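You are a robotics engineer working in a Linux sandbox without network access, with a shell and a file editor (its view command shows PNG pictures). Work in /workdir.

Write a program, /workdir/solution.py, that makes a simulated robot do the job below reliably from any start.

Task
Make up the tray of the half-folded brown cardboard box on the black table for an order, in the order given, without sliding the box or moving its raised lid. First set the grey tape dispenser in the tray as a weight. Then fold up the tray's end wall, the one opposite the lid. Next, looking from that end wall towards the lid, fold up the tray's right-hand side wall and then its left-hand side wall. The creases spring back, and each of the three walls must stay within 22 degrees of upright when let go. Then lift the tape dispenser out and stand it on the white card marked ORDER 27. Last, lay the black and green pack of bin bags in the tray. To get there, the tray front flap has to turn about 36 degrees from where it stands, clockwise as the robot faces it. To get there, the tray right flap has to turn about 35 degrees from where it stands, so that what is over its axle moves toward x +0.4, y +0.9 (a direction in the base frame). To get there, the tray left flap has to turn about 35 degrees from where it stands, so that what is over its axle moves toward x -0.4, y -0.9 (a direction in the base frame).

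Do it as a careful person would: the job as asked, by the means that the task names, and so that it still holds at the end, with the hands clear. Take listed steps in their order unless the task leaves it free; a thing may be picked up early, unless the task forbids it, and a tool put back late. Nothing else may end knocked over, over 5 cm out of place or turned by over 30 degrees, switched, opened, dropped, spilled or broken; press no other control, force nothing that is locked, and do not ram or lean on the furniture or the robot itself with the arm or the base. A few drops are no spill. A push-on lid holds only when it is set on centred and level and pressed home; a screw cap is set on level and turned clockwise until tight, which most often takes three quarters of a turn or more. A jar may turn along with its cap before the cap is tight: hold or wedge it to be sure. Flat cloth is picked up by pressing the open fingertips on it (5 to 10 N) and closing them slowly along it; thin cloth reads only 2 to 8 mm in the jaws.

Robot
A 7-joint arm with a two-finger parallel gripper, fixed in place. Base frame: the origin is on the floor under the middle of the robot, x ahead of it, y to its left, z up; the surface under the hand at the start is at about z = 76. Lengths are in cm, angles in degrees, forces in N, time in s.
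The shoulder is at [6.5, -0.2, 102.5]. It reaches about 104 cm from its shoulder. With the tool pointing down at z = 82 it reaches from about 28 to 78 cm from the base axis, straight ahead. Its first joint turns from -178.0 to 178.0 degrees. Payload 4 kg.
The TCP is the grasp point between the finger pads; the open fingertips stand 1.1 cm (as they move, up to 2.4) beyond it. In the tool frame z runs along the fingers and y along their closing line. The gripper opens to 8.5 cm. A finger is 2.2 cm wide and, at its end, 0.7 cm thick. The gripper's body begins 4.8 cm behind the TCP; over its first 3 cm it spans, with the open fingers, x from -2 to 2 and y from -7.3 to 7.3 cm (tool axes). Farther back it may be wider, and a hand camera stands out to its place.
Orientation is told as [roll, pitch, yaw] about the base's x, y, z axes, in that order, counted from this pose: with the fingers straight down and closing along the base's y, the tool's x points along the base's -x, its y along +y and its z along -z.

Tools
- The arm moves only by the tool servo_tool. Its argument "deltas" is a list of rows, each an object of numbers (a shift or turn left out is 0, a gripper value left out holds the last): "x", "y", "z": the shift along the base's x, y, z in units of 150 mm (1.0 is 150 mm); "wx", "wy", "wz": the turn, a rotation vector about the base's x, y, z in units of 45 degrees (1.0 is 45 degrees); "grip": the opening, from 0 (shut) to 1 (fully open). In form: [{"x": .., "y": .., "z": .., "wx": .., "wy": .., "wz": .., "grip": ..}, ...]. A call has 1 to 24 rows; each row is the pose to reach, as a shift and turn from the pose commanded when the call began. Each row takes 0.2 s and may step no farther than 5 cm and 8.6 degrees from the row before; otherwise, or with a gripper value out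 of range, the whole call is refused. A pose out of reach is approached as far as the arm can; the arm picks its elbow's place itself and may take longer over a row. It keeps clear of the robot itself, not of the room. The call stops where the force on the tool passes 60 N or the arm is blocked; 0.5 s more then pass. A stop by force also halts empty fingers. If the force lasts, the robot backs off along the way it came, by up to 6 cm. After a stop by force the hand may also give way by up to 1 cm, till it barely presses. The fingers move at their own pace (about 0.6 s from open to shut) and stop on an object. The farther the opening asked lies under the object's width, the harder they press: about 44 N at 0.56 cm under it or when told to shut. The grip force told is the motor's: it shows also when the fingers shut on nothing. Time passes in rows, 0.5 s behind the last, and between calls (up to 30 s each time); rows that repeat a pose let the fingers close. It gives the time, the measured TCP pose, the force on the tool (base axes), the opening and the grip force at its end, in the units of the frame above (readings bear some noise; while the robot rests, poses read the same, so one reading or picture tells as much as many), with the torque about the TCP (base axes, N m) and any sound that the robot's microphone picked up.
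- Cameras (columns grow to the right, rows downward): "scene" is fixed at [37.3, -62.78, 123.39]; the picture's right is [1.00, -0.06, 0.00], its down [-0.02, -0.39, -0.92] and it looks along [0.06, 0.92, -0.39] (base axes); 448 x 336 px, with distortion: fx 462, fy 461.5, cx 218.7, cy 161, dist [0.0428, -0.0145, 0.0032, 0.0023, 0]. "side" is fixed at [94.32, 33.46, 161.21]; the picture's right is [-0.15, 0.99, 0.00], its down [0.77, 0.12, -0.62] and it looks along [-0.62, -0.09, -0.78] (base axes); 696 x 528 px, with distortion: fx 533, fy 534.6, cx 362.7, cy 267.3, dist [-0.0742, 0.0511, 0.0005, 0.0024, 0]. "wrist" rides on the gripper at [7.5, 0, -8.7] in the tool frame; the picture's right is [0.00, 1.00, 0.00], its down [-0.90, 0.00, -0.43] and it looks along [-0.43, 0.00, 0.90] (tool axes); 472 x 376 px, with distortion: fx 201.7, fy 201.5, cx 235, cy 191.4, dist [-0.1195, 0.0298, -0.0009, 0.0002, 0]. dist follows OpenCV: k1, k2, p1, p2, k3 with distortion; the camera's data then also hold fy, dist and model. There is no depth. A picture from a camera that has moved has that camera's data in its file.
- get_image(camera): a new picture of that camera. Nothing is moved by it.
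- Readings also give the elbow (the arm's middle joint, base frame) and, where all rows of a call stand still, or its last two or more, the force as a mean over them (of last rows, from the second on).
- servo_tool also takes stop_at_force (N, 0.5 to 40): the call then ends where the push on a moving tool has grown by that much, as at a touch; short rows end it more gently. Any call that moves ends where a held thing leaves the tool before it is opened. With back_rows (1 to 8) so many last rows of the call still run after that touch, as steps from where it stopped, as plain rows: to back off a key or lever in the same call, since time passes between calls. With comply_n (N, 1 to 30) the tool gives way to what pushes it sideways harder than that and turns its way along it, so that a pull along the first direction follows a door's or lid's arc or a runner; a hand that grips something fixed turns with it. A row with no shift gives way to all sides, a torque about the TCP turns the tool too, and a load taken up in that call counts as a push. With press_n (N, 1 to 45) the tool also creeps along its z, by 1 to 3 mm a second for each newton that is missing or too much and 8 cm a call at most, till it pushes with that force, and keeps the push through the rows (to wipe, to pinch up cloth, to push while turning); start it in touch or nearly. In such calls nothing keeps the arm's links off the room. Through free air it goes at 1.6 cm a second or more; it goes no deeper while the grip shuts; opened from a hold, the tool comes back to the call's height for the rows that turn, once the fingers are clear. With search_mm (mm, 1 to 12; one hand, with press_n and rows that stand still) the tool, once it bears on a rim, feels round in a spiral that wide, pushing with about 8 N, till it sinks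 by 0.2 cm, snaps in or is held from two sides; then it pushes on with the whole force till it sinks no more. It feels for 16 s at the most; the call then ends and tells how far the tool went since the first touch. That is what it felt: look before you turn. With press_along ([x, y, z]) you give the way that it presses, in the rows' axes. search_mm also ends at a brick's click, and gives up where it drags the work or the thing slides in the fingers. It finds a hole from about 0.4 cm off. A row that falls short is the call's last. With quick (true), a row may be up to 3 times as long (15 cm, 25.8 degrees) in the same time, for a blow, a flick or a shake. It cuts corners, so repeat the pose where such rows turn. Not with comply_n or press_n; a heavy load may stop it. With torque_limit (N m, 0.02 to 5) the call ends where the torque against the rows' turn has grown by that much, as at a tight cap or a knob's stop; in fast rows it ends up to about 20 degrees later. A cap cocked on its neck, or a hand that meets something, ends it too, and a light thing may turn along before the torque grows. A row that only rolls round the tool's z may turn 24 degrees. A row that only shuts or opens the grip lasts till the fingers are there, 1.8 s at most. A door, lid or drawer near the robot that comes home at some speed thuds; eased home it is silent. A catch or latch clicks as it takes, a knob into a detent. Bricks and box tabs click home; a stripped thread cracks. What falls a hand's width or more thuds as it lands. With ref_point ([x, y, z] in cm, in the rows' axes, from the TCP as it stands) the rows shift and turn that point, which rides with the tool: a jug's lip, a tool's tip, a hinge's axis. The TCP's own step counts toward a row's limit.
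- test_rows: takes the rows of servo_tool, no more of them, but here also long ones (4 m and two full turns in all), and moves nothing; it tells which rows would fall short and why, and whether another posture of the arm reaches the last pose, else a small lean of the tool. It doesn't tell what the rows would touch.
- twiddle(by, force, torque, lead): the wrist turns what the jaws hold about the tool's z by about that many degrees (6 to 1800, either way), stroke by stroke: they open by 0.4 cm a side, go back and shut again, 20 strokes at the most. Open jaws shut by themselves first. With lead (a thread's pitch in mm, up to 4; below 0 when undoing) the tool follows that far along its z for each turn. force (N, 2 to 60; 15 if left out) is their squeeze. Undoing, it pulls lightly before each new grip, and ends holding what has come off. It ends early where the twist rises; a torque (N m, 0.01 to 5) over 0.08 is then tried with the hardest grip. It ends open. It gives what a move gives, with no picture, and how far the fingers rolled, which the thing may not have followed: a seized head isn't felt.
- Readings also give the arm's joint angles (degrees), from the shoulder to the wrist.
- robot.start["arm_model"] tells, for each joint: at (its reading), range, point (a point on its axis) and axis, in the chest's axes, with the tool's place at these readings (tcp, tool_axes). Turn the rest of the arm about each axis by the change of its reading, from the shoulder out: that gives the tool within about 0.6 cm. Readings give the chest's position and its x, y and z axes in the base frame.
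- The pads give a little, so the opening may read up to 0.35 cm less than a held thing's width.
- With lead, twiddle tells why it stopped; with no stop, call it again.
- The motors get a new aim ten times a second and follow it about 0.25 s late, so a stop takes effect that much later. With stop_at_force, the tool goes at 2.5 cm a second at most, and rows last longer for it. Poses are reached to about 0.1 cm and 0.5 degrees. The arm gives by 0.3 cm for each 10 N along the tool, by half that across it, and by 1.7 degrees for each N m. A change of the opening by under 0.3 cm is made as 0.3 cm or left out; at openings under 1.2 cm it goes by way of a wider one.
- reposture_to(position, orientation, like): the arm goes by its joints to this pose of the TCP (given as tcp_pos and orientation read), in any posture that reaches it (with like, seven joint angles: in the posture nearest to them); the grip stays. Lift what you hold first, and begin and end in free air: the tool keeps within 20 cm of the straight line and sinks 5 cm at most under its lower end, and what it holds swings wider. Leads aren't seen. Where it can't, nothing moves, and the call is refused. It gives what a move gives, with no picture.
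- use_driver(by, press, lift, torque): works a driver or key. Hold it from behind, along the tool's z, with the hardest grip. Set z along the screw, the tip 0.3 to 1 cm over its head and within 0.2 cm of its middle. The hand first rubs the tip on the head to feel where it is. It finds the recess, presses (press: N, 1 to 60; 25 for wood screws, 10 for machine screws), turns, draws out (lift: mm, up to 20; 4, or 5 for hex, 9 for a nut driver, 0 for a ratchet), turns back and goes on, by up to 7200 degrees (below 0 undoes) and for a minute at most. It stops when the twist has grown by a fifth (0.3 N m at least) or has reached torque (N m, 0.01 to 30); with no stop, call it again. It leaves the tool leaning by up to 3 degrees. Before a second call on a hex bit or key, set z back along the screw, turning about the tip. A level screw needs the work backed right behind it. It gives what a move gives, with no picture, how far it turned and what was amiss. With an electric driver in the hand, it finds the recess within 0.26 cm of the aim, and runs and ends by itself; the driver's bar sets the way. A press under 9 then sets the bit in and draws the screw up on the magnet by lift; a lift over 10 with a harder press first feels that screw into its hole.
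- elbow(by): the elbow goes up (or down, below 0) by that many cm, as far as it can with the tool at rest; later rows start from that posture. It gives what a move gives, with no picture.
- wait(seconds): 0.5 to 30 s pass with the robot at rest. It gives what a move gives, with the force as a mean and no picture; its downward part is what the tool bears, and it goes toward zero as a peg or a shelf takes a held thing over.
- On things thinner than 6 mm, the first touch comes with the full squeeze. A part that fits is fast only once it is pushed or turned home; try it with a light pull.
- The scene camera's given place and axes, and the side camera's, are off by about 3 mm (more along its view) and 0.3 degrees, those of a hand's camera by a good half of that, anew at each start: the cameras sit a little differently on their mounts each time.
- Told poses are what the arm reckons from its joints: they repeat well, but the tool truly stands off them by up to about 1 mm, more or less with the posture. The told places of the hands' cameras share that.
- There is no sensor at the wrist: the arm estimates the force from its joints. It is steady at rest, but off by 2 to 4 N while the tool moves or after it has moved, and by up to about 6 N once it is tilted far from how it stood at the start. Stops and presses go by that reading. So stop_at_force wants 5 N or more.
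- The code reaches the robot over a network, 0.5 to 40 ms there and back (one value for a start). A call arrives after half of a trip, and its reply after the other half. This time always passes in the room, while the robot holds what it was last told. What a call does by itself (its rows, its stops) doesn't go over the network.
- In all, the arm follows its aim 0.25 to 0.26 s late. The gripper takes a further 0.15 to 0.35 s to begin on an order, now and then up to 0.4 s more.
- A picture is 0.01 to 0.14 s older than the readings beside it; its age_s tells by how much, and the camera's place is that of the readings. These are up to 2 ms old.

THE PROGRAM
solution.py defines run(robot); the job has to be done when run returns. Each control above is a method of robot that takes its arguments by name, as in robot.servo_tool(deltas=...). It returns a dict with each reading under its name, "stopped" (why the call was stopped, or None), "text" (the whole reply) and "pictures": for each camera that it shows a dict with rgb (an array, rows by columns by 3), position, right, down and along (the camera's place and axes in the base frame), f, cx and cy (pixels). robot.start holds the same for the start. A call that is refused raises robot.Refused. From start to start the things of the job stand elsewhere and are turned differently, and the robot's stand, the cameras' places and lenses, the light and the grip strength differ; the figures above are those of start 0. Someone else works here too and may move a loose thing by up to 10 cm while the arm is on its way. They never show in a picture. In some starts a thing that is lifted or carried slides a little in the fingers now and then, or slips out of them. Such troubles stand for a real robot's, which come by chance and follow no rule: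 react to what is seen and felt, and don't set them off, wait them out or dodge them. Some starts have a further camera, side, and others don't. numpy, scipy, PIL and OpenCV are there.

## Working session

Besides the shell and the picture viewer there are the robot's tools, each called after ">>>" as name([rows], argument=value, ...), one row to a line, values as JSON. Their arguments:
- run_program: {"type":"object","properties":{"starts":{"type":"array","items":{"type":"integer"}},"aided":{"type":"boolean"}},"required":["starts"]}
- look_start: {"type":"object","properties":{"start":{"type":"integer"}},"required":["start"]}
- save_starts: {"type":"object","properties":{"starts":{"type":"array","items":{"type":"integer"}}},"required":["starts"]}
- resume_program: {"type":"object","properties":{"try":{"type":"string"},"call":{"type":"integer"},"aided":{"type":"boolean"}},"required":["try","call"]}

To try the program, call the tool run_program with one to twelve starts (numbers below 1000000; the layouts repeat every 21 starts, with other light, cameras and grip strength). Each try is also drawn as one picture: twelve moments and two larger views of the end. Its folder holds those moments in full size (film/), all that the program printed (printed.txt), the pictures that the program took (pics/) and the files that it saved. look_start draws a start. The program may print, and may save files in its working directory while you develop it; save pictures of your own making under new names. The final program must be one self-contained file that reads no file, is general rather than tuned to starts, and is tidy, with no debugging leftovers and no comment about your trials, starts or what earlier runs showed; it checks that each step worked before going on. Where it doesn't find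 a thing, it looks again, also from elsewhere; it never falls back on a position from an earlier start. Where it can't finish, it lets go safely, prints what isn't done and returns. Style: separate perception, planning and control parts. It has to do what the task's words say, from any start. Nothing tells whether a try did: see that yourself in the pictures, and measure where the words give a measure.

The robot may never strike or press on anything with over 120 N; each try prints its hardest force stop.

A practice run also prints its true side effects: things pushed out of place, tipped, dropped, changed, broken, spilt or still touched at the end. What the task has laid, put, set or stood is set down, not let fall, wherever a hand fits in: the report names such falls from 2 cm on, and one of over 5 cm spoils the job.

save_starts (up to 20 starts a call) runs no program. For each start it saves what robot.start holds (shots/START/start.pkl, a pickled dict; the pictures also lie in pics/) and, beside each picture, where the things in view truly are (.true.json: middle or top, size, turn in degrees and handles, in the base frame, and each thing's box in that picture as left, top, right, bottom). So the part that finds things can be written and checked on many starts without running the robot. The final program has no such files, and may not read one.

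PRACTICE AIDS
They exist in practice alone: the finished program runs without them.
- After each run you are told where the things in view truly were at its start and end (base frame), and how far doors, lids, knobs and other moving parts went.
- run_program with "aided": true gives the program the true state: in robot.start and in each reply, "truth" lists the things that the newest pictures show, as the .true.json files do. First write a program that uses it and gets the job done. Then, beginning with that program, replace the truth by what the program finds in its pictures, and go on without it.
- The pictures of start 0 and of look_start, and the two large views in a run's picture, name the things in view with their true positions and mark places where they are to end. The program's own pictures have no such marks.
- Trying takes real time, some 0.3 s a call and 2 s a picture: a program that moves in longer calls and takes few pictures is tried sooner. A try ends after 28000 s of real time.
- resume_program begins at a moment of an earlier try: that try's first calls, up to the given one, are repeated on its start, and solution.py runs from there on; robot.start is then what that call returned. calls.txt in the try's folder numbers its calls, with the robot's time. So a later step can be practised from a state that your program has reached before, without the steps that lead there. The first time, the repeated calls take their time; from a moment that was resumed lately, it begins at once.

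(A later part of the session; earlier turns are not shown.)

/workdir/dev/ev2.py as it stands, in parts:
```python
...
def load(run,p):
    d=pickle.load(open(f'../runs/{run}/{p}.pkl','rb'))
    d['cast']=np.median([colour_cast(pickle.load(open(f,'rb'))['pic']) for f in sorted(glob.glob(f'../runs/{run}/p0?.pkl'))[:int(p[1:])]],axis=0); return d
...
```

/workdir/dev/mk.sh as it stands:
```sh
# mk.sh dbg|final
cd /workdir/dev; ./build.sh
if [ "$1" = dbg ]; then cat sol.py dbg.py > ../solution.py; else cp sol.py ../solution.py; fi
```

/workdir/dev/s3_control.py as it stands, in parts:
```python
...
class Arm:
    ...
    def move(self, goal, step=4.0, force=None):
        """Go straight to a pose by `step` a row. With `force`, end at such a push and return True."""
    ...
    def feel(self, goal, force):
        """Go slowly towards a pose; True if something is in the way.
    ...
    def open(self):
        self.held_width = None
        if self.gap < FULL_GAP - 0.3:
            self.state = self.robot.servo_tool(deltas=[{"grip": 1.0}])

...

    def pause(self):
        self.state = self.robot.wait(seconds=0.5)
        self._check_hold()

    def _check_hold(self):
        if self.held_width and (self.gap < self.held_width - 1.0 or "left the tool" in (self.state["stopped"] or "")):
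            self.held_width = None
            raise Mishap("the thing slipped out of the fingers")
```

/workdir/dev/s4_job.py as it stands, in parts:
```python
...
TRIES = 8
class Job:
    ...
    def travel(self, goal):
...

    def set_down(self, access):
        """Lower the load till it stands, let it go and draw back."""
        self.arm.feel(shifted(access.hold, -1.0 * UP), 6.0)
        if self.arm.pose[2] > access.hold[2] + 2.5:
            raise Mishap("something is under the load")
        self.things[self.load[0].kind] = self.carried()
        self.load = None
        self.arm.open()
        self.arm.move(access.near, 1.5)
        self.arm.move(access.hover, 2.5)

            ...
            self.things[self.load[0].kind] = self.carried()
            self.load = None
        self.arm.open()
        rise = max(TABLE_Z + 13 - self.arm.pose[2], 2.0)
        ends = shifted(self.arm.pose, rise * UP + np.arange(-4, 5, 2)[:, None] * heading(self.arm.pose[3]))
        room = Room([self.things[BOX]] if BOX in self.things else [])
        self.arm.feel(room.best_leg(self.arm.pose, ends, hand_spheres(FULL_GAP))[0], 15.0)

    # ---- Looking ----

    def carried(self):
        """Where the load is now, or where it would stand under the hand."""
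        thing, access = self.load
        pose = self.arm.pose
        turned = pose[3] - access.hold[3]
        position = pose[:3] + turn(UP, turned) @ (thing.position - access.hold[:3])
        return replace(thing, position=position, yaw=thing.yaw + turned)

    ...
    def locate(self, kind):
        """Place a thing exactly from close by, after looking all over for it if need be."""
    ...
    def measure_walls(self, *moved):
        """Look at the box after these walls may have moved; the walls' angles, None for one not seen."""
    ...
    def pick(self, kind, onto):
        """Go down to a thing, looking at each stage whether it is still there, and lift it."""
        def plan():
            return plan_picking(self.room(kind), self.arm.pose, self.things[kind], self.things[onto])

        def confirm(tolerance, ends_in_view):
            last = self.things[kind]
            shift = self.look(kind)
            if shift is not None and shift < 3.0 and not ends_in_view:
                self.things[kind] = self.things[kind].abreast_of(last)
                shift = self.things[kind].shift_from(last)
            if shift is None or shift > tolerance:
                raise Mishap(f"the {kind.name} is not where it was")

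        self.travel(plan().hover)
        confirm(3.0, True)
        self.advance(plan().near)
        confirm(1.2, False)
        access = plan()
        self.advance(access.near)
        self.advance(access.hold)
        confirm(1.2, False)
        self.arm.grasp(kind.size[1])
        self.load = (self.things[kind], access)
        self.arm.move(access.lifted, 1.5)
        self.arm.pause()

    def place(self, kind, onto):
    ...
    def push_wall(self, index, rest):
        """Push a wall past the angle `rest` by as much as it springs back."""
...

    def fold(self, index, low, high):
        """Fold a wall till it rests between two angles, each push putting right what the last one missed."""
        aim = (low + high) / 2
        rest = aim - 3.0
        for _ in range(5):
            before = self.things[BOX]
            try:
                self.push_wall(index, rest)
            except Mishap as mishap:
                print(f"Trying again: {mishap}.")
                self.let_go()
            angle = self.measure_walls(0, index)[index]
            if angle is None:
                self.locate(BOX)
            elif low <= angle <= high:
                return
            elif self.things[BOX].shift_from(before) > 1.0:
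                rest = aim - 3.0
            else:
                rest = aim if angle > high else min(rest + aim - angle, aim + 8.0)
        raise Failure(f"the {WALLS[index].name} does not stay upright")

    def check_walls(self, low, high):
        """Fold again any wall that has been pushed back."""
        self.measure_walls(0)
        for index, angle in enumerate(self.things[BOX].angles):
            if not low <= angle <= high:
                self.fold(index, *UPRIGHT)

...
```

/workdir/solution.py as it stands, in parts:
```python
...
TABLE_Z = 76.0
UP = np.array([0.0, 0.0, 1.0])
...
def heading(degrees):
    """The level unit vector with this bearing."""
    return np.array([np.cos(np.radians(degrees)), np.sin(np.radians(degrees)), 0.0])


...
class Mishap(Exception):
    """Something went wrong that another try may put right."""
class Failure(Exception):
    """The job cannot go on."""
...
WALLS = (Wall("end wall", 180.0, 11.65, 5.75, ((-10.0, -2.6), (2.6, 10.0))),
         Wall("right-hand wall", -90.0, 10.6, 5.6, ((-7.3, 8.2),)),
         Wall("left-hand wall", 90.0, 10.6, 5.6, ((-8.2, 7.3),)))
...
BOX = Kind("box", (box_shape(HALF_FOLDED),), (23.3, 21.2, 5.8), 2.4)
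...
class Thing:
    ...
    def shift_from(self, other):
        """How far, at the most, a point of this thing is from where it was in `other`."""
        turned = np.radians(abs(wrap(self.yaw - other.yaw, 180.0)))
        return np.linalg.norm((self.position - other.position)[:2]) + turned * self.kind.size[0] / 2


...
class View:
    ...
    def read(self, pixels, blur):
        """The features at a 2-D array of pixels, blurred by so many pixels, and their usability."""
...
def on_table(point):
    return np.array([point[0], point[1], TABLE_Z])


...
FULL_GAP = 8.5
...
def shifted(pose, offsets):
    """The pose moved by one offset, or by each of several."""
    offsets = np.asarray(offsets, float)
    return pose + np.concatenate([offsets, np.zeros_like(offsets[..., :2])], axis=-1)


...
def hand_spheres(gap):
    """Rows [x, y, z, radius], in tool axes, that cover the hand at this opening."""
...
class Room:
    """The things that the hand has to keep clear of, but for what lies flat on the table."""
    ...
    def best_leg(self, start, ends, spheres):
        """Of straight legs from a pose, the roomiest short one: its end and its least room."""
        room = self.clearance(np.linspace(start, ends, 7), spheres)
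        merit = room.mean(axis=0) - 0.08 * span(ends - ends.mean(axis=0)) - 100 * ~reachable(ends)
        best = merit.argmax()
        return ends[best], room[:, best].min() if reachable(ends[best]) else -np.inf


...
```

View /workdir/runs/013_start2/film.png

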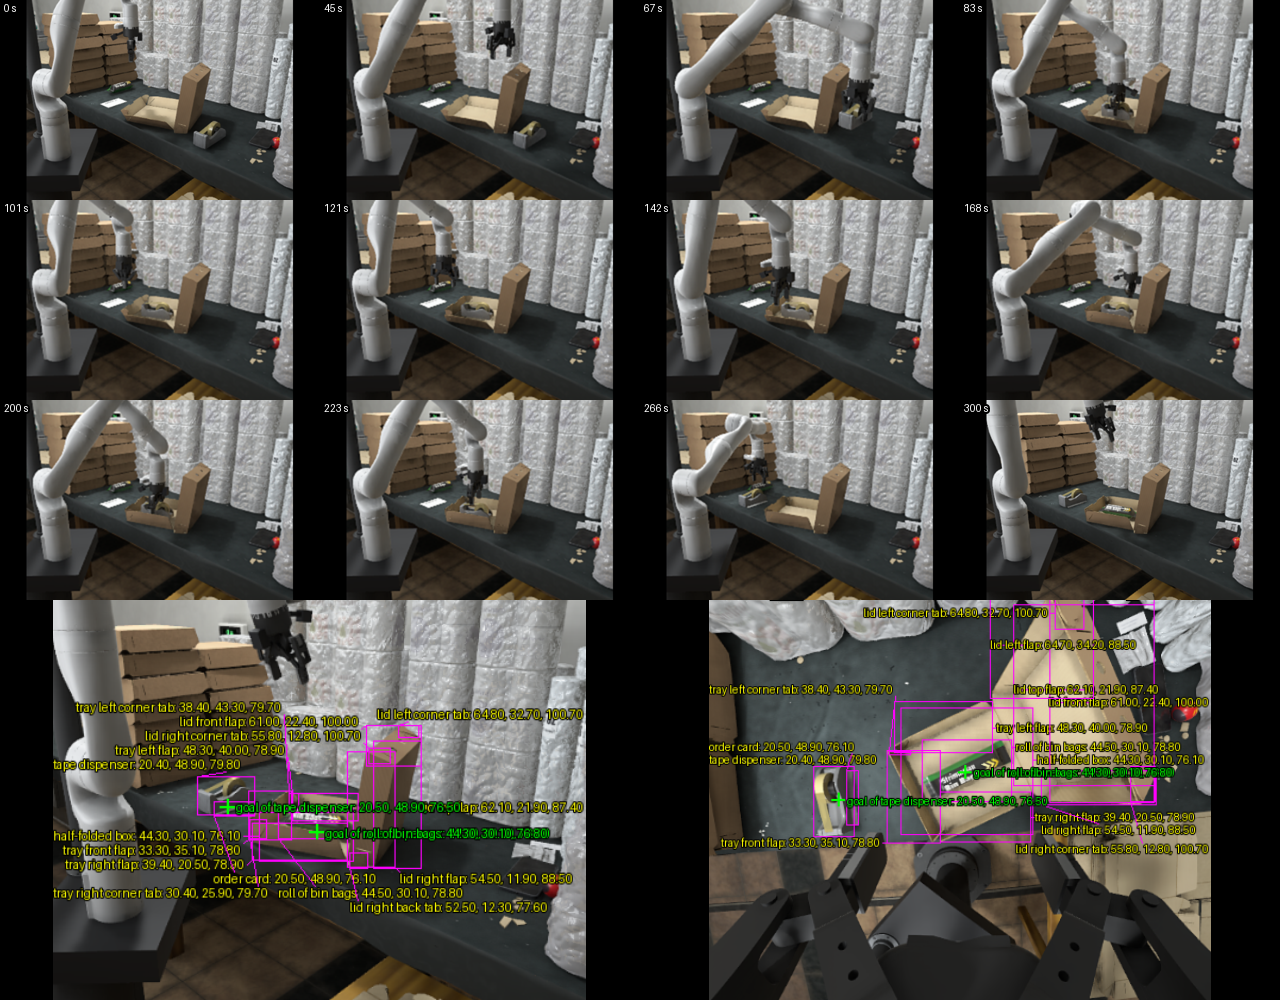

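```bash
cd /workdir/dev; python - <<'EOF'
s=open('s3_control.py').read()
s=s.replace('''    def pause(self):
        self.state = self.robot.wait(seconds=0.5)
        self._check_hold()

''','')
open('s3_control.py','w').write(s)
s=open('s4_job.py').read()
s=s.replace("        self.arm.pause()\n","")
old=s[s.index('    def set_down('):s.index('    # ---- Looking')]
new='''    def release(self):
        """Open the hand, and take the load to stand under it."""
        if self.load:
            thing = self.carried()
            self.things[thing.kind] = replace(thing, position=on_table(thing.position))
            self.load = None
        self.arm.open()

    def set_down(self, access):
        """Lower the load till it stands, let it go and draw back."""
        self.arm.feel(shifted(access.hold, -1.0 * UP), 6.0)
        if self.arm.pose[2] > access.hold[2] + 2.5:
            raise Mishap("something is under the load")
        self.release()
        self.arm.move(access.near, 1.5)
        self.arm.move(access.hover, 2.5)

    def put_back(self):
        """Set the load down where it was taken from or, failing that, on what is under it."""
        access = self.load[1]
        try:
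            self.arm.move(shifted(self.arm.pose, max(access.lifted[2] - self.arm.pose[2], 0) * UP), 1.5)
            self.travel(access.lifted)
            self.set_down(access)
        except Mishap:
            low = shifted(self.arm.pose, (access.hold[2] - 1.0 - self.arm.pose[2]) * UP)
            if self.arm.held_width and not self.arm.feel(low, 6.0):
                raise

    def let_go(self):
        """Put back whatever is held, open the hand and lift it clear."""
        if self.arm.held_width:
            self.put_back()
        self.release()
        pose = self.arm.pose
        ends = shifted(pose, max(TABLE_Z + 13 - pose[2], 2.0) * UP + np.arange(-4, 5, 2)[:, None] * heading(pose[3]))
        room = Room([self.things[BOX]] if BOX in self.things else [])
        self.arm.feel(room.best_leg(pose, ends, hand_spheres(FULL_GAP))[0], 15.0)

'''
s=s.replace(old,new)
old=s[s.index('    def fold('):s.index('    def check_walls(')]
new='''    def fold(self, index, low, high):
        """Fold a wall till it rests between two angles, each push putting right what the last one missed."""
        aim = (low + high) / 2
        rest = aim - 1.5
        for _ in range(TRIES):
            before = self.things[BOX]
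            try:
                self.push_wall(index, rest)
            except Mishap as mishap:
                print(f"Trying again: {mishap}.")
                self.let_go()
            angle = self.measure_walls(0, index)[index]
            if angle is None:
                self.locate(BOX)
            elif low <= angle <= high:
                return
            elif angle > high or self.things[BOX].shift_from(before) > 1.0:
                rest = aim
            else:
                rest = min(rest + aim - angle, aim + 8.0)
        raise Failure(f"the {WALLS[index].name} does not stay upright")

'''
s=s.replace(old,new)
open('s4_job.py','w').write(s)
EOF
./mk.sh dbg; python -c "import ast;ast.parse(open('../solution.py').read())"
cat > sm.sh <<'EOF'
# sm.sh RUN : anomalies only
for d in /workdir/runs/$1_start*; do echo "== $(basename $d) $(tr '\n' ' ' < $d/printed.txt | cut -c1-300)"; grep -E "MOVED|left the|passed|blocked|INHAND" $d/log.txt | grep -v "INHAND.*\[ *-\?0\.[0-9]* *-\?0\.[0-9]* *-\?0\.[0-9]* *\] tilt [0-4] " | grep -v "INHAND tape.*tilt [0-2] gap 5" | cut -c1-130; grep WALL $d/log.txt | sed -E 's/.*WALL \(([0-9, ]*)\) (.*) (\[.*\])/\3/' | tr '\n' ' '; echo; done
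EOF
chmod +x sm.sh
```

```text
(no output)
```

>>> run_program(starts=[11,12,14,15,16,18,19,20], aided=true)

```text
start 11: the program ran to its end; ended at 265 s after 120 calls; force stops 0; side effects: none; picture: runs/014_start11/film.png
truly, at the start (base frame, cm): tape dispenser middle [64.3, -0.7, 79.6], turned 45.0 degrees; half-folded box middle [44.5, 23.4, 76.1], turned -25.0 degrees; tray front flap middle [32.5, 29.0, 78.4], turned to 54.0 degrees (shut 90.0, open 0.0); tray right flap middle [38.9, 12.5, 78.4], turned to 55.0 degrees (shut 90.0, open 0.0); tray left flap middle [49.2, 34.6, 78.4], turned to 55.0 degrees (shut 90.0, open 0.0); order card middle [20.5, 41.7, 76.1], turned 45.0 degrees; roll of bin bags middle [22.7, 62.2, 78.6], turned 45.0 degrees; box lid middle [-5.2, 71.4, 106.5], turned to -0.0 degrees (shut 0.0, open 98.0); takeaway box middle [-5.5, 71.2, 104.6], turned -138.0 degrees; box lid middle [-5.4, 71.9, 100.1], turned to -0.0 degrees (shut 0.0, open 98.0); takeaway box middle [-5.7, 71.7, 98.2], turned -139.0 degrees; takeaway box middle [-7.3, 72.7, 111.1], turned -139.0 degrees; box lid middle [-7.1, 73.0, 112.9], turned to -0.0 degrees (shut 0.0, open 98.0); tray left corner tab middle [37.8, 38.6, 79.7], turned to 64.0 degrees (shut 90.0, open 0.0); box lid middle [-6.1, 72.5, 93.6], turned to -0.0 degrees (shut 0.0, open 98.0); takeaway box middle [-7.8, 73.3, 117.5], turned -138.0 degrees
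truly, at the end (base frame, cm): tape dispenser middle [20.6, 41.7, 79.8], turned 45.0 degrees; half-folded box middle [44.5, 23.4, 76.1], turned -25.0 degrees; tray front flap middle [33.6, 28.5, 78.9], turned to 81.8 degrees (shut 90.0, open 0.0); tray right flap middle [39.6, 14.0, 78.9], turned to 89.6 degrees (shut 90.0, open 0.0); tray left flap middle [48.6, 33.3, 78.9], turned to 87.7 degrees (shut 90.0, open 0.0); order card middle [20.5, 41.9, 76.1], turned 45.0 degrees; roll of bin bags middle [45.0, 23.3, 78.8], turned -25.0 degrees; lid front flap middle [61.2, 15.6, 100.0], turned to 74.0 degrees (shut 74.0, open 0.0); lid right corner tab middle [55.9, 6.1, 100.7], turned to 85.4 degrees (shut 85.0, open 0.0); lid left corner tab middle [65.1, 25.8, 100.7], turned to 85.4 degrees (shut 85.0, open 0.0); lid right flap middle [54.6, 5.1, 88.5], turned to 73.0 degrees (shut 73.0, open 0.0); lid top flap middle [62.3, 15.1, 87.4], turned to 82.0 degrees (shut 82.0, open 0.0); lid left flap middle [65.0, 27.4, 88.5], turned to 73.0 degrees (shut 73.0, open 0.0); tray right corner tab middle [30.7, 19.4, 79.7], turned to 124.7 degrees (shut 90.0, open 0.0); tray left corner tab middle [38.8, 36.5, 79.7], turned to 121.6 degrees (shut 90.0, open 0.0); lid right back tab middle [52.6, 5.6, 77.6], turned to 87.7 degrees (shut 88.0, open 0.0)
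truly, parts that move: tray front flap turns from 90 (shut) to 0 (open) degrees: 54 at the start, 53.9 to 104 on the way, 81.8 at the end; tray right flap turns from 90 (shut) to 0 (open) degrees: 55 at the start, 54.9 to 107.5 on the way, 89.6 at the end; tray left flap turns from 90 (shut) to 0 (open) degrees: 55 at the start, 54.9 to 105.2 on the way, 87.7 at the end; box lid turns from 0 (shut) to 98 (open) degrees: -0 at the start, -0 to -0 on the way, -0 at the end; box lid turns from 0 (shut) to 98 (open) degrees: -0 at the start, -0 to -0 on the way, -0 at the end; box lid turns from 0 (shut) to 98 (open) degrees: -0 at the start, -0 to -0 on the way, -0 at the end; tray left corner tab turns from 90 (shut) to 0 (open) degrees: 64 at the start, 64 to 139 on the way, 121.6 at the end; box lid turns from 0 (shut) to 98 (open) degrees: -0 at the start, -0 to -0 on the way, -0 at the end
Trying again: the pack of bin bags is not where it was.
Done.

start 12: the program ran to its end; ended at 249 s after 109 calls; force stops 0; side effects: none; picture: runs/014_start12/film.png
truly, at the start (base frame, cm): tape dispenser middle [75.0, -4.2, 79.6], turned 45.0 degrees; half-folded box middle [55.2, 19.8, 76.1], turned -25.0 degrees; tray front flap middle [43.1, 25.4, 78.4], turned to 54.0 degrees (shut 90.0, open 0.0); tray right flap middle [49.6, 9.0, 78.4], turned to 55.0 degrees (shut 90.0, open 0.0); tray left flap middle [59.9, 31.1, 78.4], turned to 55.0 degrees (shut 90.0, open 0.0); order card middle [31.1, 38.2, 76.1], turned 45.0 degrees; roll of bin bags middle [33.3, 58.6, 78.6], turned 45.0 degrees; tray left corner tab middle [48.5, 35.1, 79.7], turned to 64.0 degrees (shut 90.0, open 0.0); tray right corner tab middle [39.5, 15.5, 79.8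], turned to 81.0 degrees (shut 90.0, open 0.0); box lid middle [5.4, 67.9, 106.5], turned to -0.0 degrees (shut 0.0, open 98.0); takeaway box middle [5.1, 67.6, 104.6], turned -138.0 degrees; box lid middle [5.2, 68.4, 100.1], turned to -0.0 degrees (shut 0.0, open 98.0); takeaway box middle [4.9, 68.1, 98.2], turned -139.0 degrees; box lid middle [4.5, 69.0, 93.6], turned to -0.0 degrees (shut 0.0, open 98.0); takeaway box middle [3.3, 69.2, 111.1], turned -139.0 degrees; box lid middle [3.6, 69.4, 112.9], turned to -0.0 degrees (shut 0.0, open 98.0)
truly, at the end (base frame, cm): tape dispenser middle [31.1, 38.2, 79.8], turned -135.0 degrees; half-folded box middle [55.2, 19.8, 76.1], turned -25.0 degrees; tray front flap middle [44.2, 24.9, 78.9], turned to 81.5 degrees (shut 90.0, open 0.0); tray right flap middle [50.2, 10.2, 78.9], turned to 86.8 degrees (shut 90.0, open 0.0); tray left flap middle [59.2, 29.6, 78.9], turned to 90.1 degrees (shut 90.0, open 0.0); order card middle [31.1, 38.2, 76.1], turned 45.0 degrees; roll of bin bags middle [55.9, 19.1, 78.8], turned -26.0 degrees; lid right corner tab middle [66.5, 2.5, 100.7], turned to 85.4 degrees (shut 85.0, open 0.0); lid front flap middle [71.8, 12.0, 100.0], turned to 74.0 degrees (shut 74.0, open 0.0); lid left corner tab middle [75.7, 22.2, 100.7], turned to 85.4 degrees (shut 85.0, open 0.0); tray right corner tab middle [41.4, 15.7, 79.7], turned to 120.2 degrees (shut 90.0, open 0.0); lid right flap middle [65.2, 1.5, 88.5], turned to 73.0 degrees (shut 73.0, open 0.0); tray left corner tab middle [49.3, 32.9, 79.7], turned to 125.0 degrees (shut 90.0, open 0.0); lid top flap middle [72.9, 11.5, 87.4], turned to 82.0 degrees (shut 82.0, open 0.0); lid left flap middle [75.6, 23.8, 88.5], turned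 to 73.0 degrees (shut 73.0, open 0.0); lid right back tab middle [63.2, 2.0, 77.6], turned to 87.7 degrees (shut 88.0, open 0.0)
truly, parts that move: tray front flap turns from 90 (shut) to 0 (open) degrees: 54 at the start, 53.9 to 103.7 on the way, 81.5 at the end; tray right flap turns from 90 (shut) to 0 (open) degrees: 55 at the start, 54.9 to 104.8 on the way, 86.8 at the end; tray left flap turns from 90 (shut) to 0 (open) degrees: 55 at the start, 54.9 to 107.8 on the way, 90.1 at the end; tray left corner tab turns from 90 (shut) to 0 (open) degrees: 64 at the start, 64 to 142.6 on the way, 125 at the end; tray right corner tab turns from 90 (shut) to 0 (open) degrees: 81 at the start, 81 to 138.2 on the way, 120.2 at the end; box lid turns from 0 (shut) to 98 (open) degrees: -0 at the start, -0 to -0 on the way, -0 at the end; box lid turns from 0 (shut) to 98 (open) degrees: -0 at the start, -0 to -0 on the way, -0 at the end; box lid turns from 0 (shut) to 98 (open) degrees: -0 at the start, -0 to -0 on the way, -0 at the end
Done.

start 14: the program ran to its end; ended at 247 s after 110 calls; force stops 0; side effects: none; picture: runs/014_start14/film.png
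truly, at the start (base frame, cm): tape dispenser middle [64.3, 6.4, 79.6], turned 45.0 degrees; half-folded box middle [44.5, 30.4, 76.1], turned -25.0 degrees; tray front flap middle [32.5, 36.0, 78.4], turned to 54.0 degrees (shut 90.0, open 0.0); tray right flap middle [38.9, 19.6, 78.4], turned to 55.0 degrees (shut 90.0, open 0.0); tray left flap middle [49.2, 41.7, 78.4], turned to 55.0 degrees (shut 90.0, open 0.0); order card middle [20.5, 48.8, 76.1], turned 45.0 degrees; roll of bin bags middle [22.7, 69.2, 78.6], turned 45.0 degrees; lid right corner tab middle [55.9, 13.1, 100.7], turned to 85.4 degrees (shut 85.0, open 0.0); lid front flap middle [61.2, 22.7, 100.0], turned to 74.0 degrees (shut 74.0, open 0.0); lid right flap middle [54.6, 12.2, 88.5], turned to 73.0 degrees (shut 73.0, open 0.0); lid top flap middle [62.3, 22.2, 87.4], turned to 82.0 degrees (shut 82.0, open 0.0); lid left corner tab middle [65.1, 32.9, 100.7], turned to 85.4 degrees (shut 85.0, open 0.0); lid right back tab middle [52.6, 12.6, 77.6], turned to 87.7 degrees (shut 88.0, open 0.0); tray right corner tab middle [28.8, 26.1, 79.8], turned to 81.0 degrees (shut 90.0, open 0.0); lid left flap middle [65.0, 34.4, 88.5], turned to 73.0 degrees (shut 73.0, open 0.0); lid back flap middle [57.9, 24.2, 76.1], turned to -0.0 degrees (shut 98.0, open 0.0)
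truly, at the end (base frame, cm): tape dispenser middle [20.5, 48.7, 79.8], turned 46.0 degrees; half-folded box middle [44.5, 30.4, 76.1], turned -25.0 degrees; tray front flap middle [33.5, 35.5, 78.8], turned to 79.5 degrees (shut 90.0, open 0.0); tray right flap middle [39.6, 20.9, 78.9], turned to 87.8 degrees (shut 90.0, open 0.0); tray left flap middle [48.6, 40.3, 78.9], turned to 88.7 degrees (shut 90.0, open 0.0); order card middle [20.5, 48.8, 76.1], turned 45.0 degrees; roll of bin bags middle [44.3, 30.5, 78.8], turned -25.0 degrees; lid right corner tab middle [55.9, 13.1, 100.7], turned to 85.4 degrees (shut 85.0, open 0.0); lid front flap middle [61.2, 22.7, 100.0], turned to 74.0 degrees (shut 74.0, open 0.0); lid left corner tab middle [65.1, 32.9, 100.7], turned to 85.4 degrees (shut 85.0, open 0.0); lid right flap middle [54.6, 12.2, 88.5], turned to 73.0 degrees (shut 73.0, open 0.0); tray right corner tab middle [30.6, 26.4, 79.7], turned to 119.2 degrees (shut 90.0, open 0.0); lid top flap middle [62.3, 22.2, 87.4], turned to 82.0 degrees (shut 82.0, open 0.0); lid left flap middle [65.0, 34.4, 88.5], turned to 73.0 degrees (shut 73.0, open 0.0); tray left corner tab middle [38.6, 43.6, 79.7], turned to 121.1 degrees (shut 90.0, open 0.0); lid right back tab middle [52.6, 12.6, 77.6], turned to 87.7 degrees (shut 88.0, open 0.0)
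truly, parts that move: tray front flap turns from 90 (shut) to 0 (open) degrees: 54 at the start, 53.9 to 101.6 on the way, 79.5 at the end; tray right flap turns from 90 (shut) to 0 (open) degrees: 55 at the start, 54.9 to 105.8 on the way, 87.8 at the end; tray left flap turns from 90 (shut) to 0 (open) degrees: 55 at the start, 54.9 to 106.6 on the way, 88.7 at the end; lid right corner tab turns from 85 (shut) to 0 (open) degrees: 85.4 at the start, 85.4 to 85.4 on the way, 85.4 at the end; lid front flap turns from 74 (shut) to 0 (open) degrees: 74 at the start, 74 to 74 on the way, 74 at the end; lid right flap turns from 73 (shut) to 0 (open) degrees: 73 at the start, 73 to 73 on the way, 73 at the end; lid top flap turns from 82 (shut) to 0 (open) degrees: 82 at the start, 82 to 82 on the way, 82 at the end; lid left corner tab turns from 85 (shut) to 0 (open) degrees: 85.4 at the start, 85.4 to 85.4 on the way, 85.4 at the end
Done.

start 15: the program ran to its end; ended at 262 s after 119 calls; force stops 0; side effects: none; picture: runs/014_start15/film.png
truly, at the start (base frame, cm): tape dispenser middle [67.9, -4.2, 79.6], turned 45.0 degrees; half-folded box middle [48.1, 19.8, 76.1], turned -25.0 degrees; tray front flap middle [36.0, 25.4, 78.4], turned to 54.0 degrees (shut 90.0, open 0.0); tray right flap middle [42.5, 9.0, 78.4], turned to 55.0 degrees (shut 90.0, open 0.0); tray left flap middle [52.8, 31.1, 78.4], turned to 55.0 degrees (shut 90.0, open 0.0); order card middle [24.0, 38.2, 76.1], turned 45.0 degrees; roll of bin bags middle [26.2, 58.6, 78.6], turned 45.0 degrees; lid right corner tab middle [59.4, 2.5, 100.7], turned to 85.4 degrees (shut 85.0, open 0.0); lid front flap middle [64.7, 12.1, 100.0], turned to 74.0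 degrees (shut 74.0, open 0.0); lid right flap middle [58.1, 1.6, 88.5], turned to 73.0 degrees (shut 73.0, open 0.0); lid left corner tab middle [68.6, 22.3, 100.7], turned to 85.4 degrees (shut 85.0, open 0.0); lid top flap middle [65.8, 11.6, 87.4], turned to 82.0 degrees (shut 82.0, open 0.0); tray right corner tab middle [32.4, 15.5, 79.8], turned to 81.0 degrees (shut 90.0, open 0.0); lid right back tab middle [56.2, 2.0, 77.6], turned to 87.7 degrees (shut 88.0, open 0.0); lid left flap middle [68.5, 23.8, 88.5], turned to 73.0 degrees (shut 73.0, open 0.0); lid back flap middle [61.5, 13.6, 76.1], turned to -0.0 degrees (shut 98.0, open 0.0)
truly, at the end (base frame, cm): tape dispenser middle [23.2, 38.0, 79.8], turned -135.0 degrees; half-folded box middle [48.1, 19.8, 76.1], turned -25.0 degrees; tray front flap middle [37.0, 24.9, 78.8], turned to 78.6 degrees (shut 90.0, open 0.0); tray right flap middle [43.1, 10.2, 78.9], turned to 86.0 degrees (shut 90.0, open 0.0); tray left flap middle [52.1, 29.6, 78.9], turned to 89.5 degrees (shut 90.0, open 0.0); order card middle [24.0, 38.2, 76.1], turned 45.0 degrees; roll of bin bags middle [48.0, 19.6, 78.8], turned -24.0 degrees; lid front flap middle [64.7, 12.0, 100.0], turned to 74.0 degrees (shut 74.0, open 0.0); lid right corner tab middle [59.4, 2.5, 100.7], turned to 85.4 degrees (shut 85.0, open 0.0); lid left corner tab middle [68.6, 22.2, 100.7], turned to 85.4 degrees (shut 85.0, open 0.0); lid right flap middle [58.1, 1.5, 88.5], turned to 73.0 degrees (shut 73.0, open 0.0); lid top flap middle [65.8, 11.5, 87.4], turned to 82.0 degrees (shut 82.0, open 0.0); tray right corner tab middle [34.1, 15.7, 79.8], turned to 115.5 degrees (shut 90.0, open 0.0); lid left flap middle [68.5, 23.8, 88.5],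 turned to 73.0 degrees (shut 73.0, open 0.0); tray left corner tab middle [42.1, 33.0, 79.7], turned to 121.2 degrees (shut 90.0, open 0.0); lid right back tab middle [56.1, 2.0, 77.6], turned to 87.7 degrees (shut 88.0, open 0.0)
truly, parts that move: tray front flap turns from 90 (shut) to 0 (open) degrees: 54 at the start, 53.9 to 100.7 on the way, 78.6 at the end; tray right flap turns from 90 (shut) to 0 (open) degrees: 55 at the start, 54.9 to 103.9 on the way, 86 at the end; tray left flap turns from 90 (shut) to 0 (open) degrees: 55 at the start, 54.9 to 107.2 on the way, 89.5 at the end; lid right corner tab turns from 85 (shut) to 0 (open) degrees: 85.4 at the start, 85.4 to 85.4 on the way, 85.4 at the end; lid front flap turns from 74 (shut) to 0 (open) degrees: 74 at the start, 74 to 74 on the way, 74 at the end; lid right flap turns from 73 (shut) to 0 (open) degrees: 73 at the start, 73 to 73 on the way, 73 at the end; lid left corner tab turns from 85 (shut) to 0 (open) degrees: 85.4 at the start, 85.4 to 85.4 on the way, 85.4 at the end; lid top flap turns from 82 (shut) to 0 (open) degrees: 82 at the start, 82 to 82 on the way, 82 at the end
Done.

start 16: the program ran to its end; ended at 568 s after 252 calls; force stops 0; side effects: bags tipped; picture: runs/014_start16/film.png
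truly, at the start (base frame, cm): tape dispenser middle [75.0, 2.8, 79.6], turned 45.0 degrees; half-folded box middle [55.2, 26.9, 76.1], turned -25.0 degrees; tray front flap middle [43.1, 32.5, 78.4], turned to 54.0 degrees (shut 90.0, open 0.0); tray right flap middle [49.6, 16.0, 78.4], turned to 55.0 degrees (shut 90.0, open 0.0); tray left flap middle [59.9, 38.1, 78.4], turned to 55.0 degrees (shut 90.0, open 0.0); order card middle [31.1, 45.3, 76.1], turned 45.0 degrees; roll of bin bags middle [33.3, 65.7, 78.6], turned 45.0 degrees; tray right corner tab middle [39.5, 22.6, 79.8], turned to 81.0 degrees (shut 90.0, open 0.0); tray left corner tab middle [48.5, 42.1, 79.7], turned to 64.0 degrees (shut 90.0, open 0.0); box lid middle [5.4, 75.0, 106.5], turned to -0.0 degrees (shut 0.0, open 98.0); takeaway box middle [5.1, 74.7, 104.6], turned -138.0 degrees; box lid middle [5.2, 75.5, 100.1], turned to -0.0 degrees (shut 0.0, open 98.0)
truly, at the end (base frame, cm): tape dispenser middle [31.0, 45.3, 79.8], turned -135.0 degrees; half-folded box middle [55.2, 27.0, 76.1], turned -25.0 degrees; tray front flap middle [44.2, 32.1, 78.8], turned to 78.7 degrees (shut 90.0, open 0.0); tray right flap middle [50.3, 17.6, 78.9], turned to 90.2 degrees (shut 90.0, open 0.0); tray left flap middle [59.3, 36.9, 78.9], turned to 87.0 degrees (shut 90.0, open 0.0); order card middle [31.2, 45.3, 76.1], turned 45.0 degrees; roll of bin bags middle [25.1, 60.4, 78.5], turned 49.0 degrees; tray right corner tab middle [41.2, 23.1, 79.7], turned to 122.1 degrees (shut 90.0, open 0.0); tray left corner tab middle [49.4, 40.3, 79.8], turned to 117.1 degrees (shut 90.0, open 0.0); box lid middle [5.4, 75.0, 106.5], turned to -0.0 degrees (shut 0.0, open 98.0)
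truly, parts that move: tray front flap turns from 90 (shut) to 0 (open) degrees: 54 at the start, 53.9 to 100.8 on the way, 78.7 at the end; tray right flap turns from 90 (shut) to 0 (open) degrees: 55 at the start, 54.9 to 108.3 on the way, 90.2 at the end; tray left flap turns from 90 (shut) to 0 (open) degrees: 55 at the start, 54.9 to 105 on the way, 87 at the end; tray right corner tab turns from 90 (shut) to 0 (open) degrees: 81 at the start, 81 to 140.1 on the way, 122.1 at the end; tray left corner tab turns from 90 (shut) to 0 (open) degrees: 64 at the start, 64 to 135.1 on the way, 117.1 at the end; box lid turns from 0 (shut) to 98 (open) degrees: -0 at the start, -0 to -0 on the way, -0 at the end; box lid turns from 0 (shut) to 98 (open) degrees: -0 at the start, -0 to -0 on the way, -0 at the end; box lid turns from 0 (shut) to 98 (open) degrees: -0 at the start, -0 to -0 on the way, -0 at the end
Trying again: the thing slipped out of the fingers.
Trying again: the pack of bin bags is not where it was.
Trying again: the thing slipped out of the fingers.
Trying again: the thing slipped out of the fingers.
Trying again: the pack of bin bags is not where it was.
Trying again: the pack of bin bags is not where it was.
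Trying again: the pack of bin bags is not where it was.
Trying again: the pack of bin bags is not where it was.
Trying again: the pack of bin bags is not where it was.
Stopped, because the pack of bin bags could not be put in its place.
Not done: lay the pack of bin bags in the tray; see that the walls are still up.

start 18: the program ran to its end; ended at 249 s after 109 calls; force stops 0; side effects: none; picture: runs/014_start18/film.png
truly, at the start (base frame, cm): tape dispenser middle [75.0, 2.8, 79.6], turned 45.0 degrees; half-folded box middle [55.2, 26.9, 76.1], turned -25.0 degrees; tray front flap middle [43.1, 32.5, 78.4], turned to 54.0 degrees (shut 90.0, open 0.0); tray right flap middle [49.6, 16.0, 78.4], turned to 55.0 degrees (shut 90.0, open 0.0); tray left flap middle [59.9, 38.1, 78.4], turned to 55.0 degrees (shut 90.0, open 0.0); order card middle [31.1, 45.3, 76.1], turned 45.0 degrees; roll of bin bags middle [33.3, 65.7, 78.6], turned 45.0 degrees; tray right corner tab middle [39.5, 22.6, 79.8], turned to 81.0 degrees (shut 90.0, open 0.0); tray left corner tab middle [48.5, 42.1, 79.7], turned to 64.0 degrees (shut 90.0, open 0.0); lid right corner tab middle [66.5, 9.6, 100.7], turned to 85.4 degrees (shut 85.0, open 0.0); lid front flap middle [71.8, 19.1, 100.0], turned to 74.0 degrees (shut 74.0, open 0.0); lid right flap middle [65.2, 8.6, 88.5], turned to 73.0 degrees (shut 73.0, open 0.0); lid left corner tab middle [75.7, 29.3, 100.7], turned to 85.4 degrees (shut 85.0, open 0.0); lid top flap middle [72.9, 18.6, 87.4], turned to 82.0 degrees (shut 82.0, open 0.0); lid left flap middle [75.6, 30.9, 88.5], turned to 73.0 degrees (shut 73.0, open 0.0); lid right back tab middle [63.2, 9.1, 77.6], turned to 87.7 degrees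 (shut 88.0, open 0.0)
truly, at the end (base frame, cm): tape dispenser middle [31.1, 45.2, 79.8], turned -136.0 degrees; half-folded box middle [55.2, 26.9, 76.1], turned -25.0 degrees; tray front flap middle [44.2, 32.0, 78.9], turned to 81.6 degrees (shut 90.0, open 0.0); tray right flap middle [50.2, 17.5, 78.9], turned to 89.2 degrees (shut 90.0, open 0.0); tray left flap middle [59.2, 36.8, 78.9], turned to 87.6 degrees (shut 90.0, open 0.0); order card middle [31.2, 45.3, 76.1], turned 45.0 degrees; roll of bin bags middle [55.2, 26.8, 78.8], turned -25.0 degrees; lid right corner tab middle [66.5, 9.6, 100.7], turned to 85.4 degrees (shut 85.0, open 0.0); lid front flap middle [71.8, 19.1, 100.0], turned to 74.0 degrees (shut 74.0, open 0.0); tray right corner tab middle [41.4, 22.9, 79.7], turned to 124.1 degrees (shut 90.0, open 0.0); lid right flap middle [65.2, 8.7, 88.5], turned to 73.0 degrees (shut 73.0, open 0.0); lid left corner tab middle [75.7, 29.3, 100.7], turned to 85.4 degrees (shut 85.0, open 0.0); tray left corner tab middle [49.4, 40.0, 79.7], turned to 121.2 degrees (shut 90.0, open 0.0); lid top flap middle [72.9, 18.6, 87.4], turned to 82.0 degrees (shut 82.0, open 0.0); lid left flap middle [75.6, 30.9, 88.5], turned to 73.0 degrees (shut 73.0, open 0.0); lid right back tab middle [63.2, 9.1, 77.6], turned to 87.7 degrees (shut 88.0, open 0.0)
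truly, parts that move: tray front flap turns from 90 (shut) to 0 (open) degrees: 54 at the start, 53.9 to 103.6 on the way, 81.6 at the end; tray right flap turns from 90 (shut) to 0 (open) degrees: 55 at the start, 54.9 to 107 on the way, 89.2 at the end; tray left flap turns from 90 (shut) to 0 (open) degrees: 55 at the start, 54.9 to 105.4 on the way, 87.6 at the end; tray right corner tab turns from 90 (shut) to 0 (open) degrees: 81 at the start, 81 to 141.9 on the way, 124.1 at the end; tray left corner tab turns from 90 (shut) to 0 (open) degrees: 64 at the start, 64 to 139 on the way, 121.2 at the end; lid right corner tab turns from 85 (shut) to 0 (open) degrees: 85.4 at the start, 85.4 to 85.4 on the way, 85.4 at the end; lid front flap turns from 74 (shut) to 0 (open) degrees: 74 at the start, 74 to 74 on the way, 74 at the end; lid right flap turns from 73 (shut) to 0 (open) degrees: 73 at the start, 73 to 73 on the way, 73 at the end
Done.

start 19: the program ran to its end; ended at 243 s after 109 calls; force stops 0; side effects: none; picture: runs/014_start19/film.png
truly, at the start (base frame, cm): tape dispenser middle [71.4, -0.7, 79.6], turned 45.0 degrees; half-folded box middle [51.6, 23.4, 76.1], turned -25.0 degrees; tray front flap middle [39.6, 29.0, 78.4], turned to 54.0 degrees (shut 90.0, open 0.0); tray right flap middle [46.0, 12.5, 78.4], turned to 55.0 degrees (shut 90.0, open 0.0); tray left flap middle [56.3, 34.6, 78.4], turned to 55.0 degrees (shut 90.0, open 0.0); order card middle [27.6, 41.7, 76.1], turned 45.0 degrees; roll of bin bags middle [29.7, 62.2, 78.6], turned 45.0 degrees; tray left corner tab middle [44.9, 38.6, 79.7], turned to 64.0 degrees (shut 90.0, open 0.0); box lid middle [1.9, 71.4, 106.5], turned to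 -0.0 degrees (shut 0.0, open 98.0); takeaway box middle [1.6, 71.2, 104.6], turned -138.0 degrees; tray right corner tab middle [35.9, 19.0, 79.8], turned to 81.0 degrees (shut 90.0, open 0.0); box lid middle [1.7, 71.9, 100.1], turned to -0.0 degrees (shut 0.0, open 98.0); box lid middle [0.9, 72.5, 93.6], turned to -0.0 degrees (shut 0.0, open 98.0); takeaway box middle [-0.3, 72.7, 111.1], turned -139.0 degrees; box lid middle [0.0, 73.0, 112.9], turned to -0.0 degrees (shut 0.0, open 98.0); box lid middle [1.6, 71.9, 87.2], turned to -0.0 degrees (shut 0.0, open 98.0)
truly, at the end (base frame, cm): tape dispenser middle [27.5, 41.8, 79.8], turned -136.0 degrees; half-folded box middle [51.6, 23.3, 76.1], turned -25.0 degrees; tray front flap middle [40.6, 28.4, 78.9], turned to 80.6 degrees (shut 90.0, open 0.0); tray right flap middle [46.7, 13.9, 78.9], turned to 88.4 degrees (shut 90.0, open 0.0); tray left flap middle [55.6, 33.2, 78.9], turned to 89.5 degrees (shut 90.0, open 0.0); order card middle [27.6, 41.7, 76.1], turned 45.0 degrees; roll of bin bags middle [51.9, 22.9, 78.8], turned -25.0 degrees; lid right corner tab middle [62.9, 6.0, 100.7], turned to 85.4 degrees (shut 85.0, open 0.0); lid front flap middle [68.3, 15.6, 100.0], turned to 74.0 degrees (shut 74.0, open 0.0); lid left corner tab middle [72.1, 25.8, 100.7], turned to 85.4 degrees (shut 85.0, open 0.0); lid right flap middle [61.7, 5.1, 88.5], turned to 73.0 degrees (shut 73.0, open 0.0); tray right corner tab middle [37.8, 19.3, 79.7], turned to 120.9 degrees (shut 90.0, open 0.0); lid top flap middle [69.3, 15.1, 87.4], turned to 82.0 degrees (shut 82.0, open 0.0); tray left corner tab middle [45.7, 36.5, 79.7], turned to 123.4 degrees (shut 90.0, open 0.0); lid left flap middle [72.0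, 27.4, 88.5], turned to 73.0 degrees (shut 73.0, open 0.0); lid right back tab middle [59.7, 5.5, 77.6], turned to 87.7 degrees (shut 88.0, open 0.0)
truly, parts that move: tray front flap turns from 90 (shut) to 0 (open) degrees: 54 at the start, 53.9 to 102.6 on the way, 80.6 at the end; tray right flap turns from 90 (shut) to 0 (open) degrees: 55 at the start, 54.9 to 106.3 on the way, 88.4 at the end; tray left flap turns from 90 (shut) to 0 (open) degrees: 55 at the start, 54.9 to 106.9 on the way, 89.5 at the end; tray left corner tab turns from 90 (shut) to 0 (open) degrees: 64 at the start, 64 to 139.9 on the way, 123.4 at the end; box lid turns from 0 (shut) to 98 (open) degrees: -0 at the start, -0 to -0 on the way, -0 at the end; tray right corner tab turns from 90 (shut) to 0 (open) degrees: 81 at the start, -0.1 to 138.7 on the way, 120.9 at the end; box lid turns from 0 (shut) to 98 (open) degrees: -0 at the start, -0 to -0 on the way, -0 at the end; box lid turns from 0 (shut) to 98 (open) degrees: -0 at the start, -0 to -0 on the way, -0 at the end
Done.

start 20: the program ran to its end; ended at 252 s after 109 calls; force stops 0; side effects: none; picture: runs/014_start20/film.png
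truly, at the start (base frame, cm): tape dispenser middle [75.0, 2.9, 79.6], turned 45.0 degrees; half-folded box middle [55.1, 26.9, 76.1], turned -25.0 degrees; tray front flap middle [43.1, 32.5, 78.4], turned to 54.0 degrees (shut 90.0, open 0.0); tray right flap middle [49.5, 16.1, 78.4], turned to 55.0 degrees (shut 90.0, open 0.0); tray left flap middle [59.8, 38.1, 78.4], turned to 55.0 degrees (shut 90.0, open 0.0); order card middle [31.1, 45.3, 76.1], turned 45.0 degrees; roll of bin bags middle [33.3, 65.7, 78.6], turned 45.0 degrees; lid right corner tab middle [66.5, 9.6, 100.7], turned to 85.4 degrees (shut 85.0, open 0.0); lid right flap middle [65.2, 8.7, 88.5], turned to 73.0 degrees (shut 73.0, open 0.0); lid front flap middle [71.8, 19.1, 100.0], turned to 74.0 degrees (shut 74.0, open 0.0); lid top flap middle [72.9, 18.6, 87.4], turned to 82.0 degrees (shut 82.0, open 0.0); tray right corner tab middle [39.4, 22.6, 79.8], turned to 81.0 degrees (shut 90.0, open 0.0); lid right back tab middle [63.2, 9.1, 77.6], turned to 87.7 degrees (shut 88.0, open 0.0); lid left corner tab middle [75.7, 29.4, 100.7], turned to 85.4 degrees (shut 85.0, open 0.0); lid back flap middle [68.5, 20.7, 76.1], turned to -0.0 degrees (shut 98.0, open 0.0); lid left flap middle [75.6, 30.9, 88.5], turned to 73.0 degrees (shut 73.0, open 0.0)
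truly, at the end (base frame, cm): tape dispenser middle [30.9, 45.4, 79.8], turned -136.0 degrees; half-folded box middle [55.1, 26.9, 76.1], turned -25.0 degrees; tray front flap middle [44.2, 32.0, 78.9], turned to 81.2 degrees (shut 90.0, open 0.0); tray right flap middle [50.2, 17.4, 78.9], turned to 88.2 degrees (shut 90.0, open 0.0); tray left flap middle [59.2, 36.8, 78.9], turned to 87.7 degrees (shut 90.0, open 0.0); order card middle [31.1, 45.2, 76.1], turned 45.0 degrees; roll of bin bags middle [55.2, 26.8, 78.8], turned -25.0 degrees; lid right corner tab middle [66.5, 9.6, 100.7], turned to 85.4 degrees (shut 85.0, open 0.0); lid front flap middle [71.8, 19.1, 100.0], turned to 74.0 degrees (shut 74.0, open 0.0); tray right corner tab middle [41.3, 22.9, 79.7], turned to 122.2 degrees (shut 90.0, open 0.0); lid right flap middle [65.2, 8.6, 88.5], turned to 73.0 degrees (shut 73.0, open 0.0); lid left corner tab middle [75.7, 29.3, 100.7], turned to 85.4 degrees (shut 85.0, open 0.0); tray left corner tab middle [49.3, 40.0, 79.7], turned to 120.7 degrees (shut 90.0, open 0.0); lid top flap middle [72.9, 18.6, 87.4], turned to 82.0 degrees (shut 82.0, open 0.0); lid left flap middle [75.6, 30.9, 88.5], turned to 73.0 degrees (shut 73.0, open 0.0); lid right back tab middle [63.2, 9.1, 77.6], turned to 87.7 degrees (shut 88.0, open 0.0)
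truly, parts that move: tray front flap turns from 90 (shut) to 0 (open) degrees: 54 at the start, 53.9 to 103.3 on the way, 81.2 at the end; tray right flap turns from 90 (shut) to 0 (open) degrees: 55 at the start, 54.9 to 106.1 on the way, 88.2 at the end; tray left flap turns from 90 (shut) to 0 (open) degrees: 55 at the start, 54.9 to 105.2 on the way, 87.7 at the end; lid right corner tab turns from 85 (shut) to 0 (open) degrees: 85.4 at the start, 85.4 to 85.4 on the way, 85.4 at the end; lid right flap turns from 73 (shut) to 0 (open) degrees: 73 at the start, 73 to 73 on the way, 73 at the end; lid front flap turns from 74 (shut) to 0 (open) degrees: 74 at the start, 74 to 74 on the way, 74 at the end; lid top flap turns from 82 (shut) to 0 (open) degrees: 82 at the start, 82 to 82 on the way, 82 at the end; tray right corner tab turns from 90 (shut) to 0 (open) degrees: 81 at the start, -0.1 to 140.1 on the way, 122.2 at the end
Done.
```

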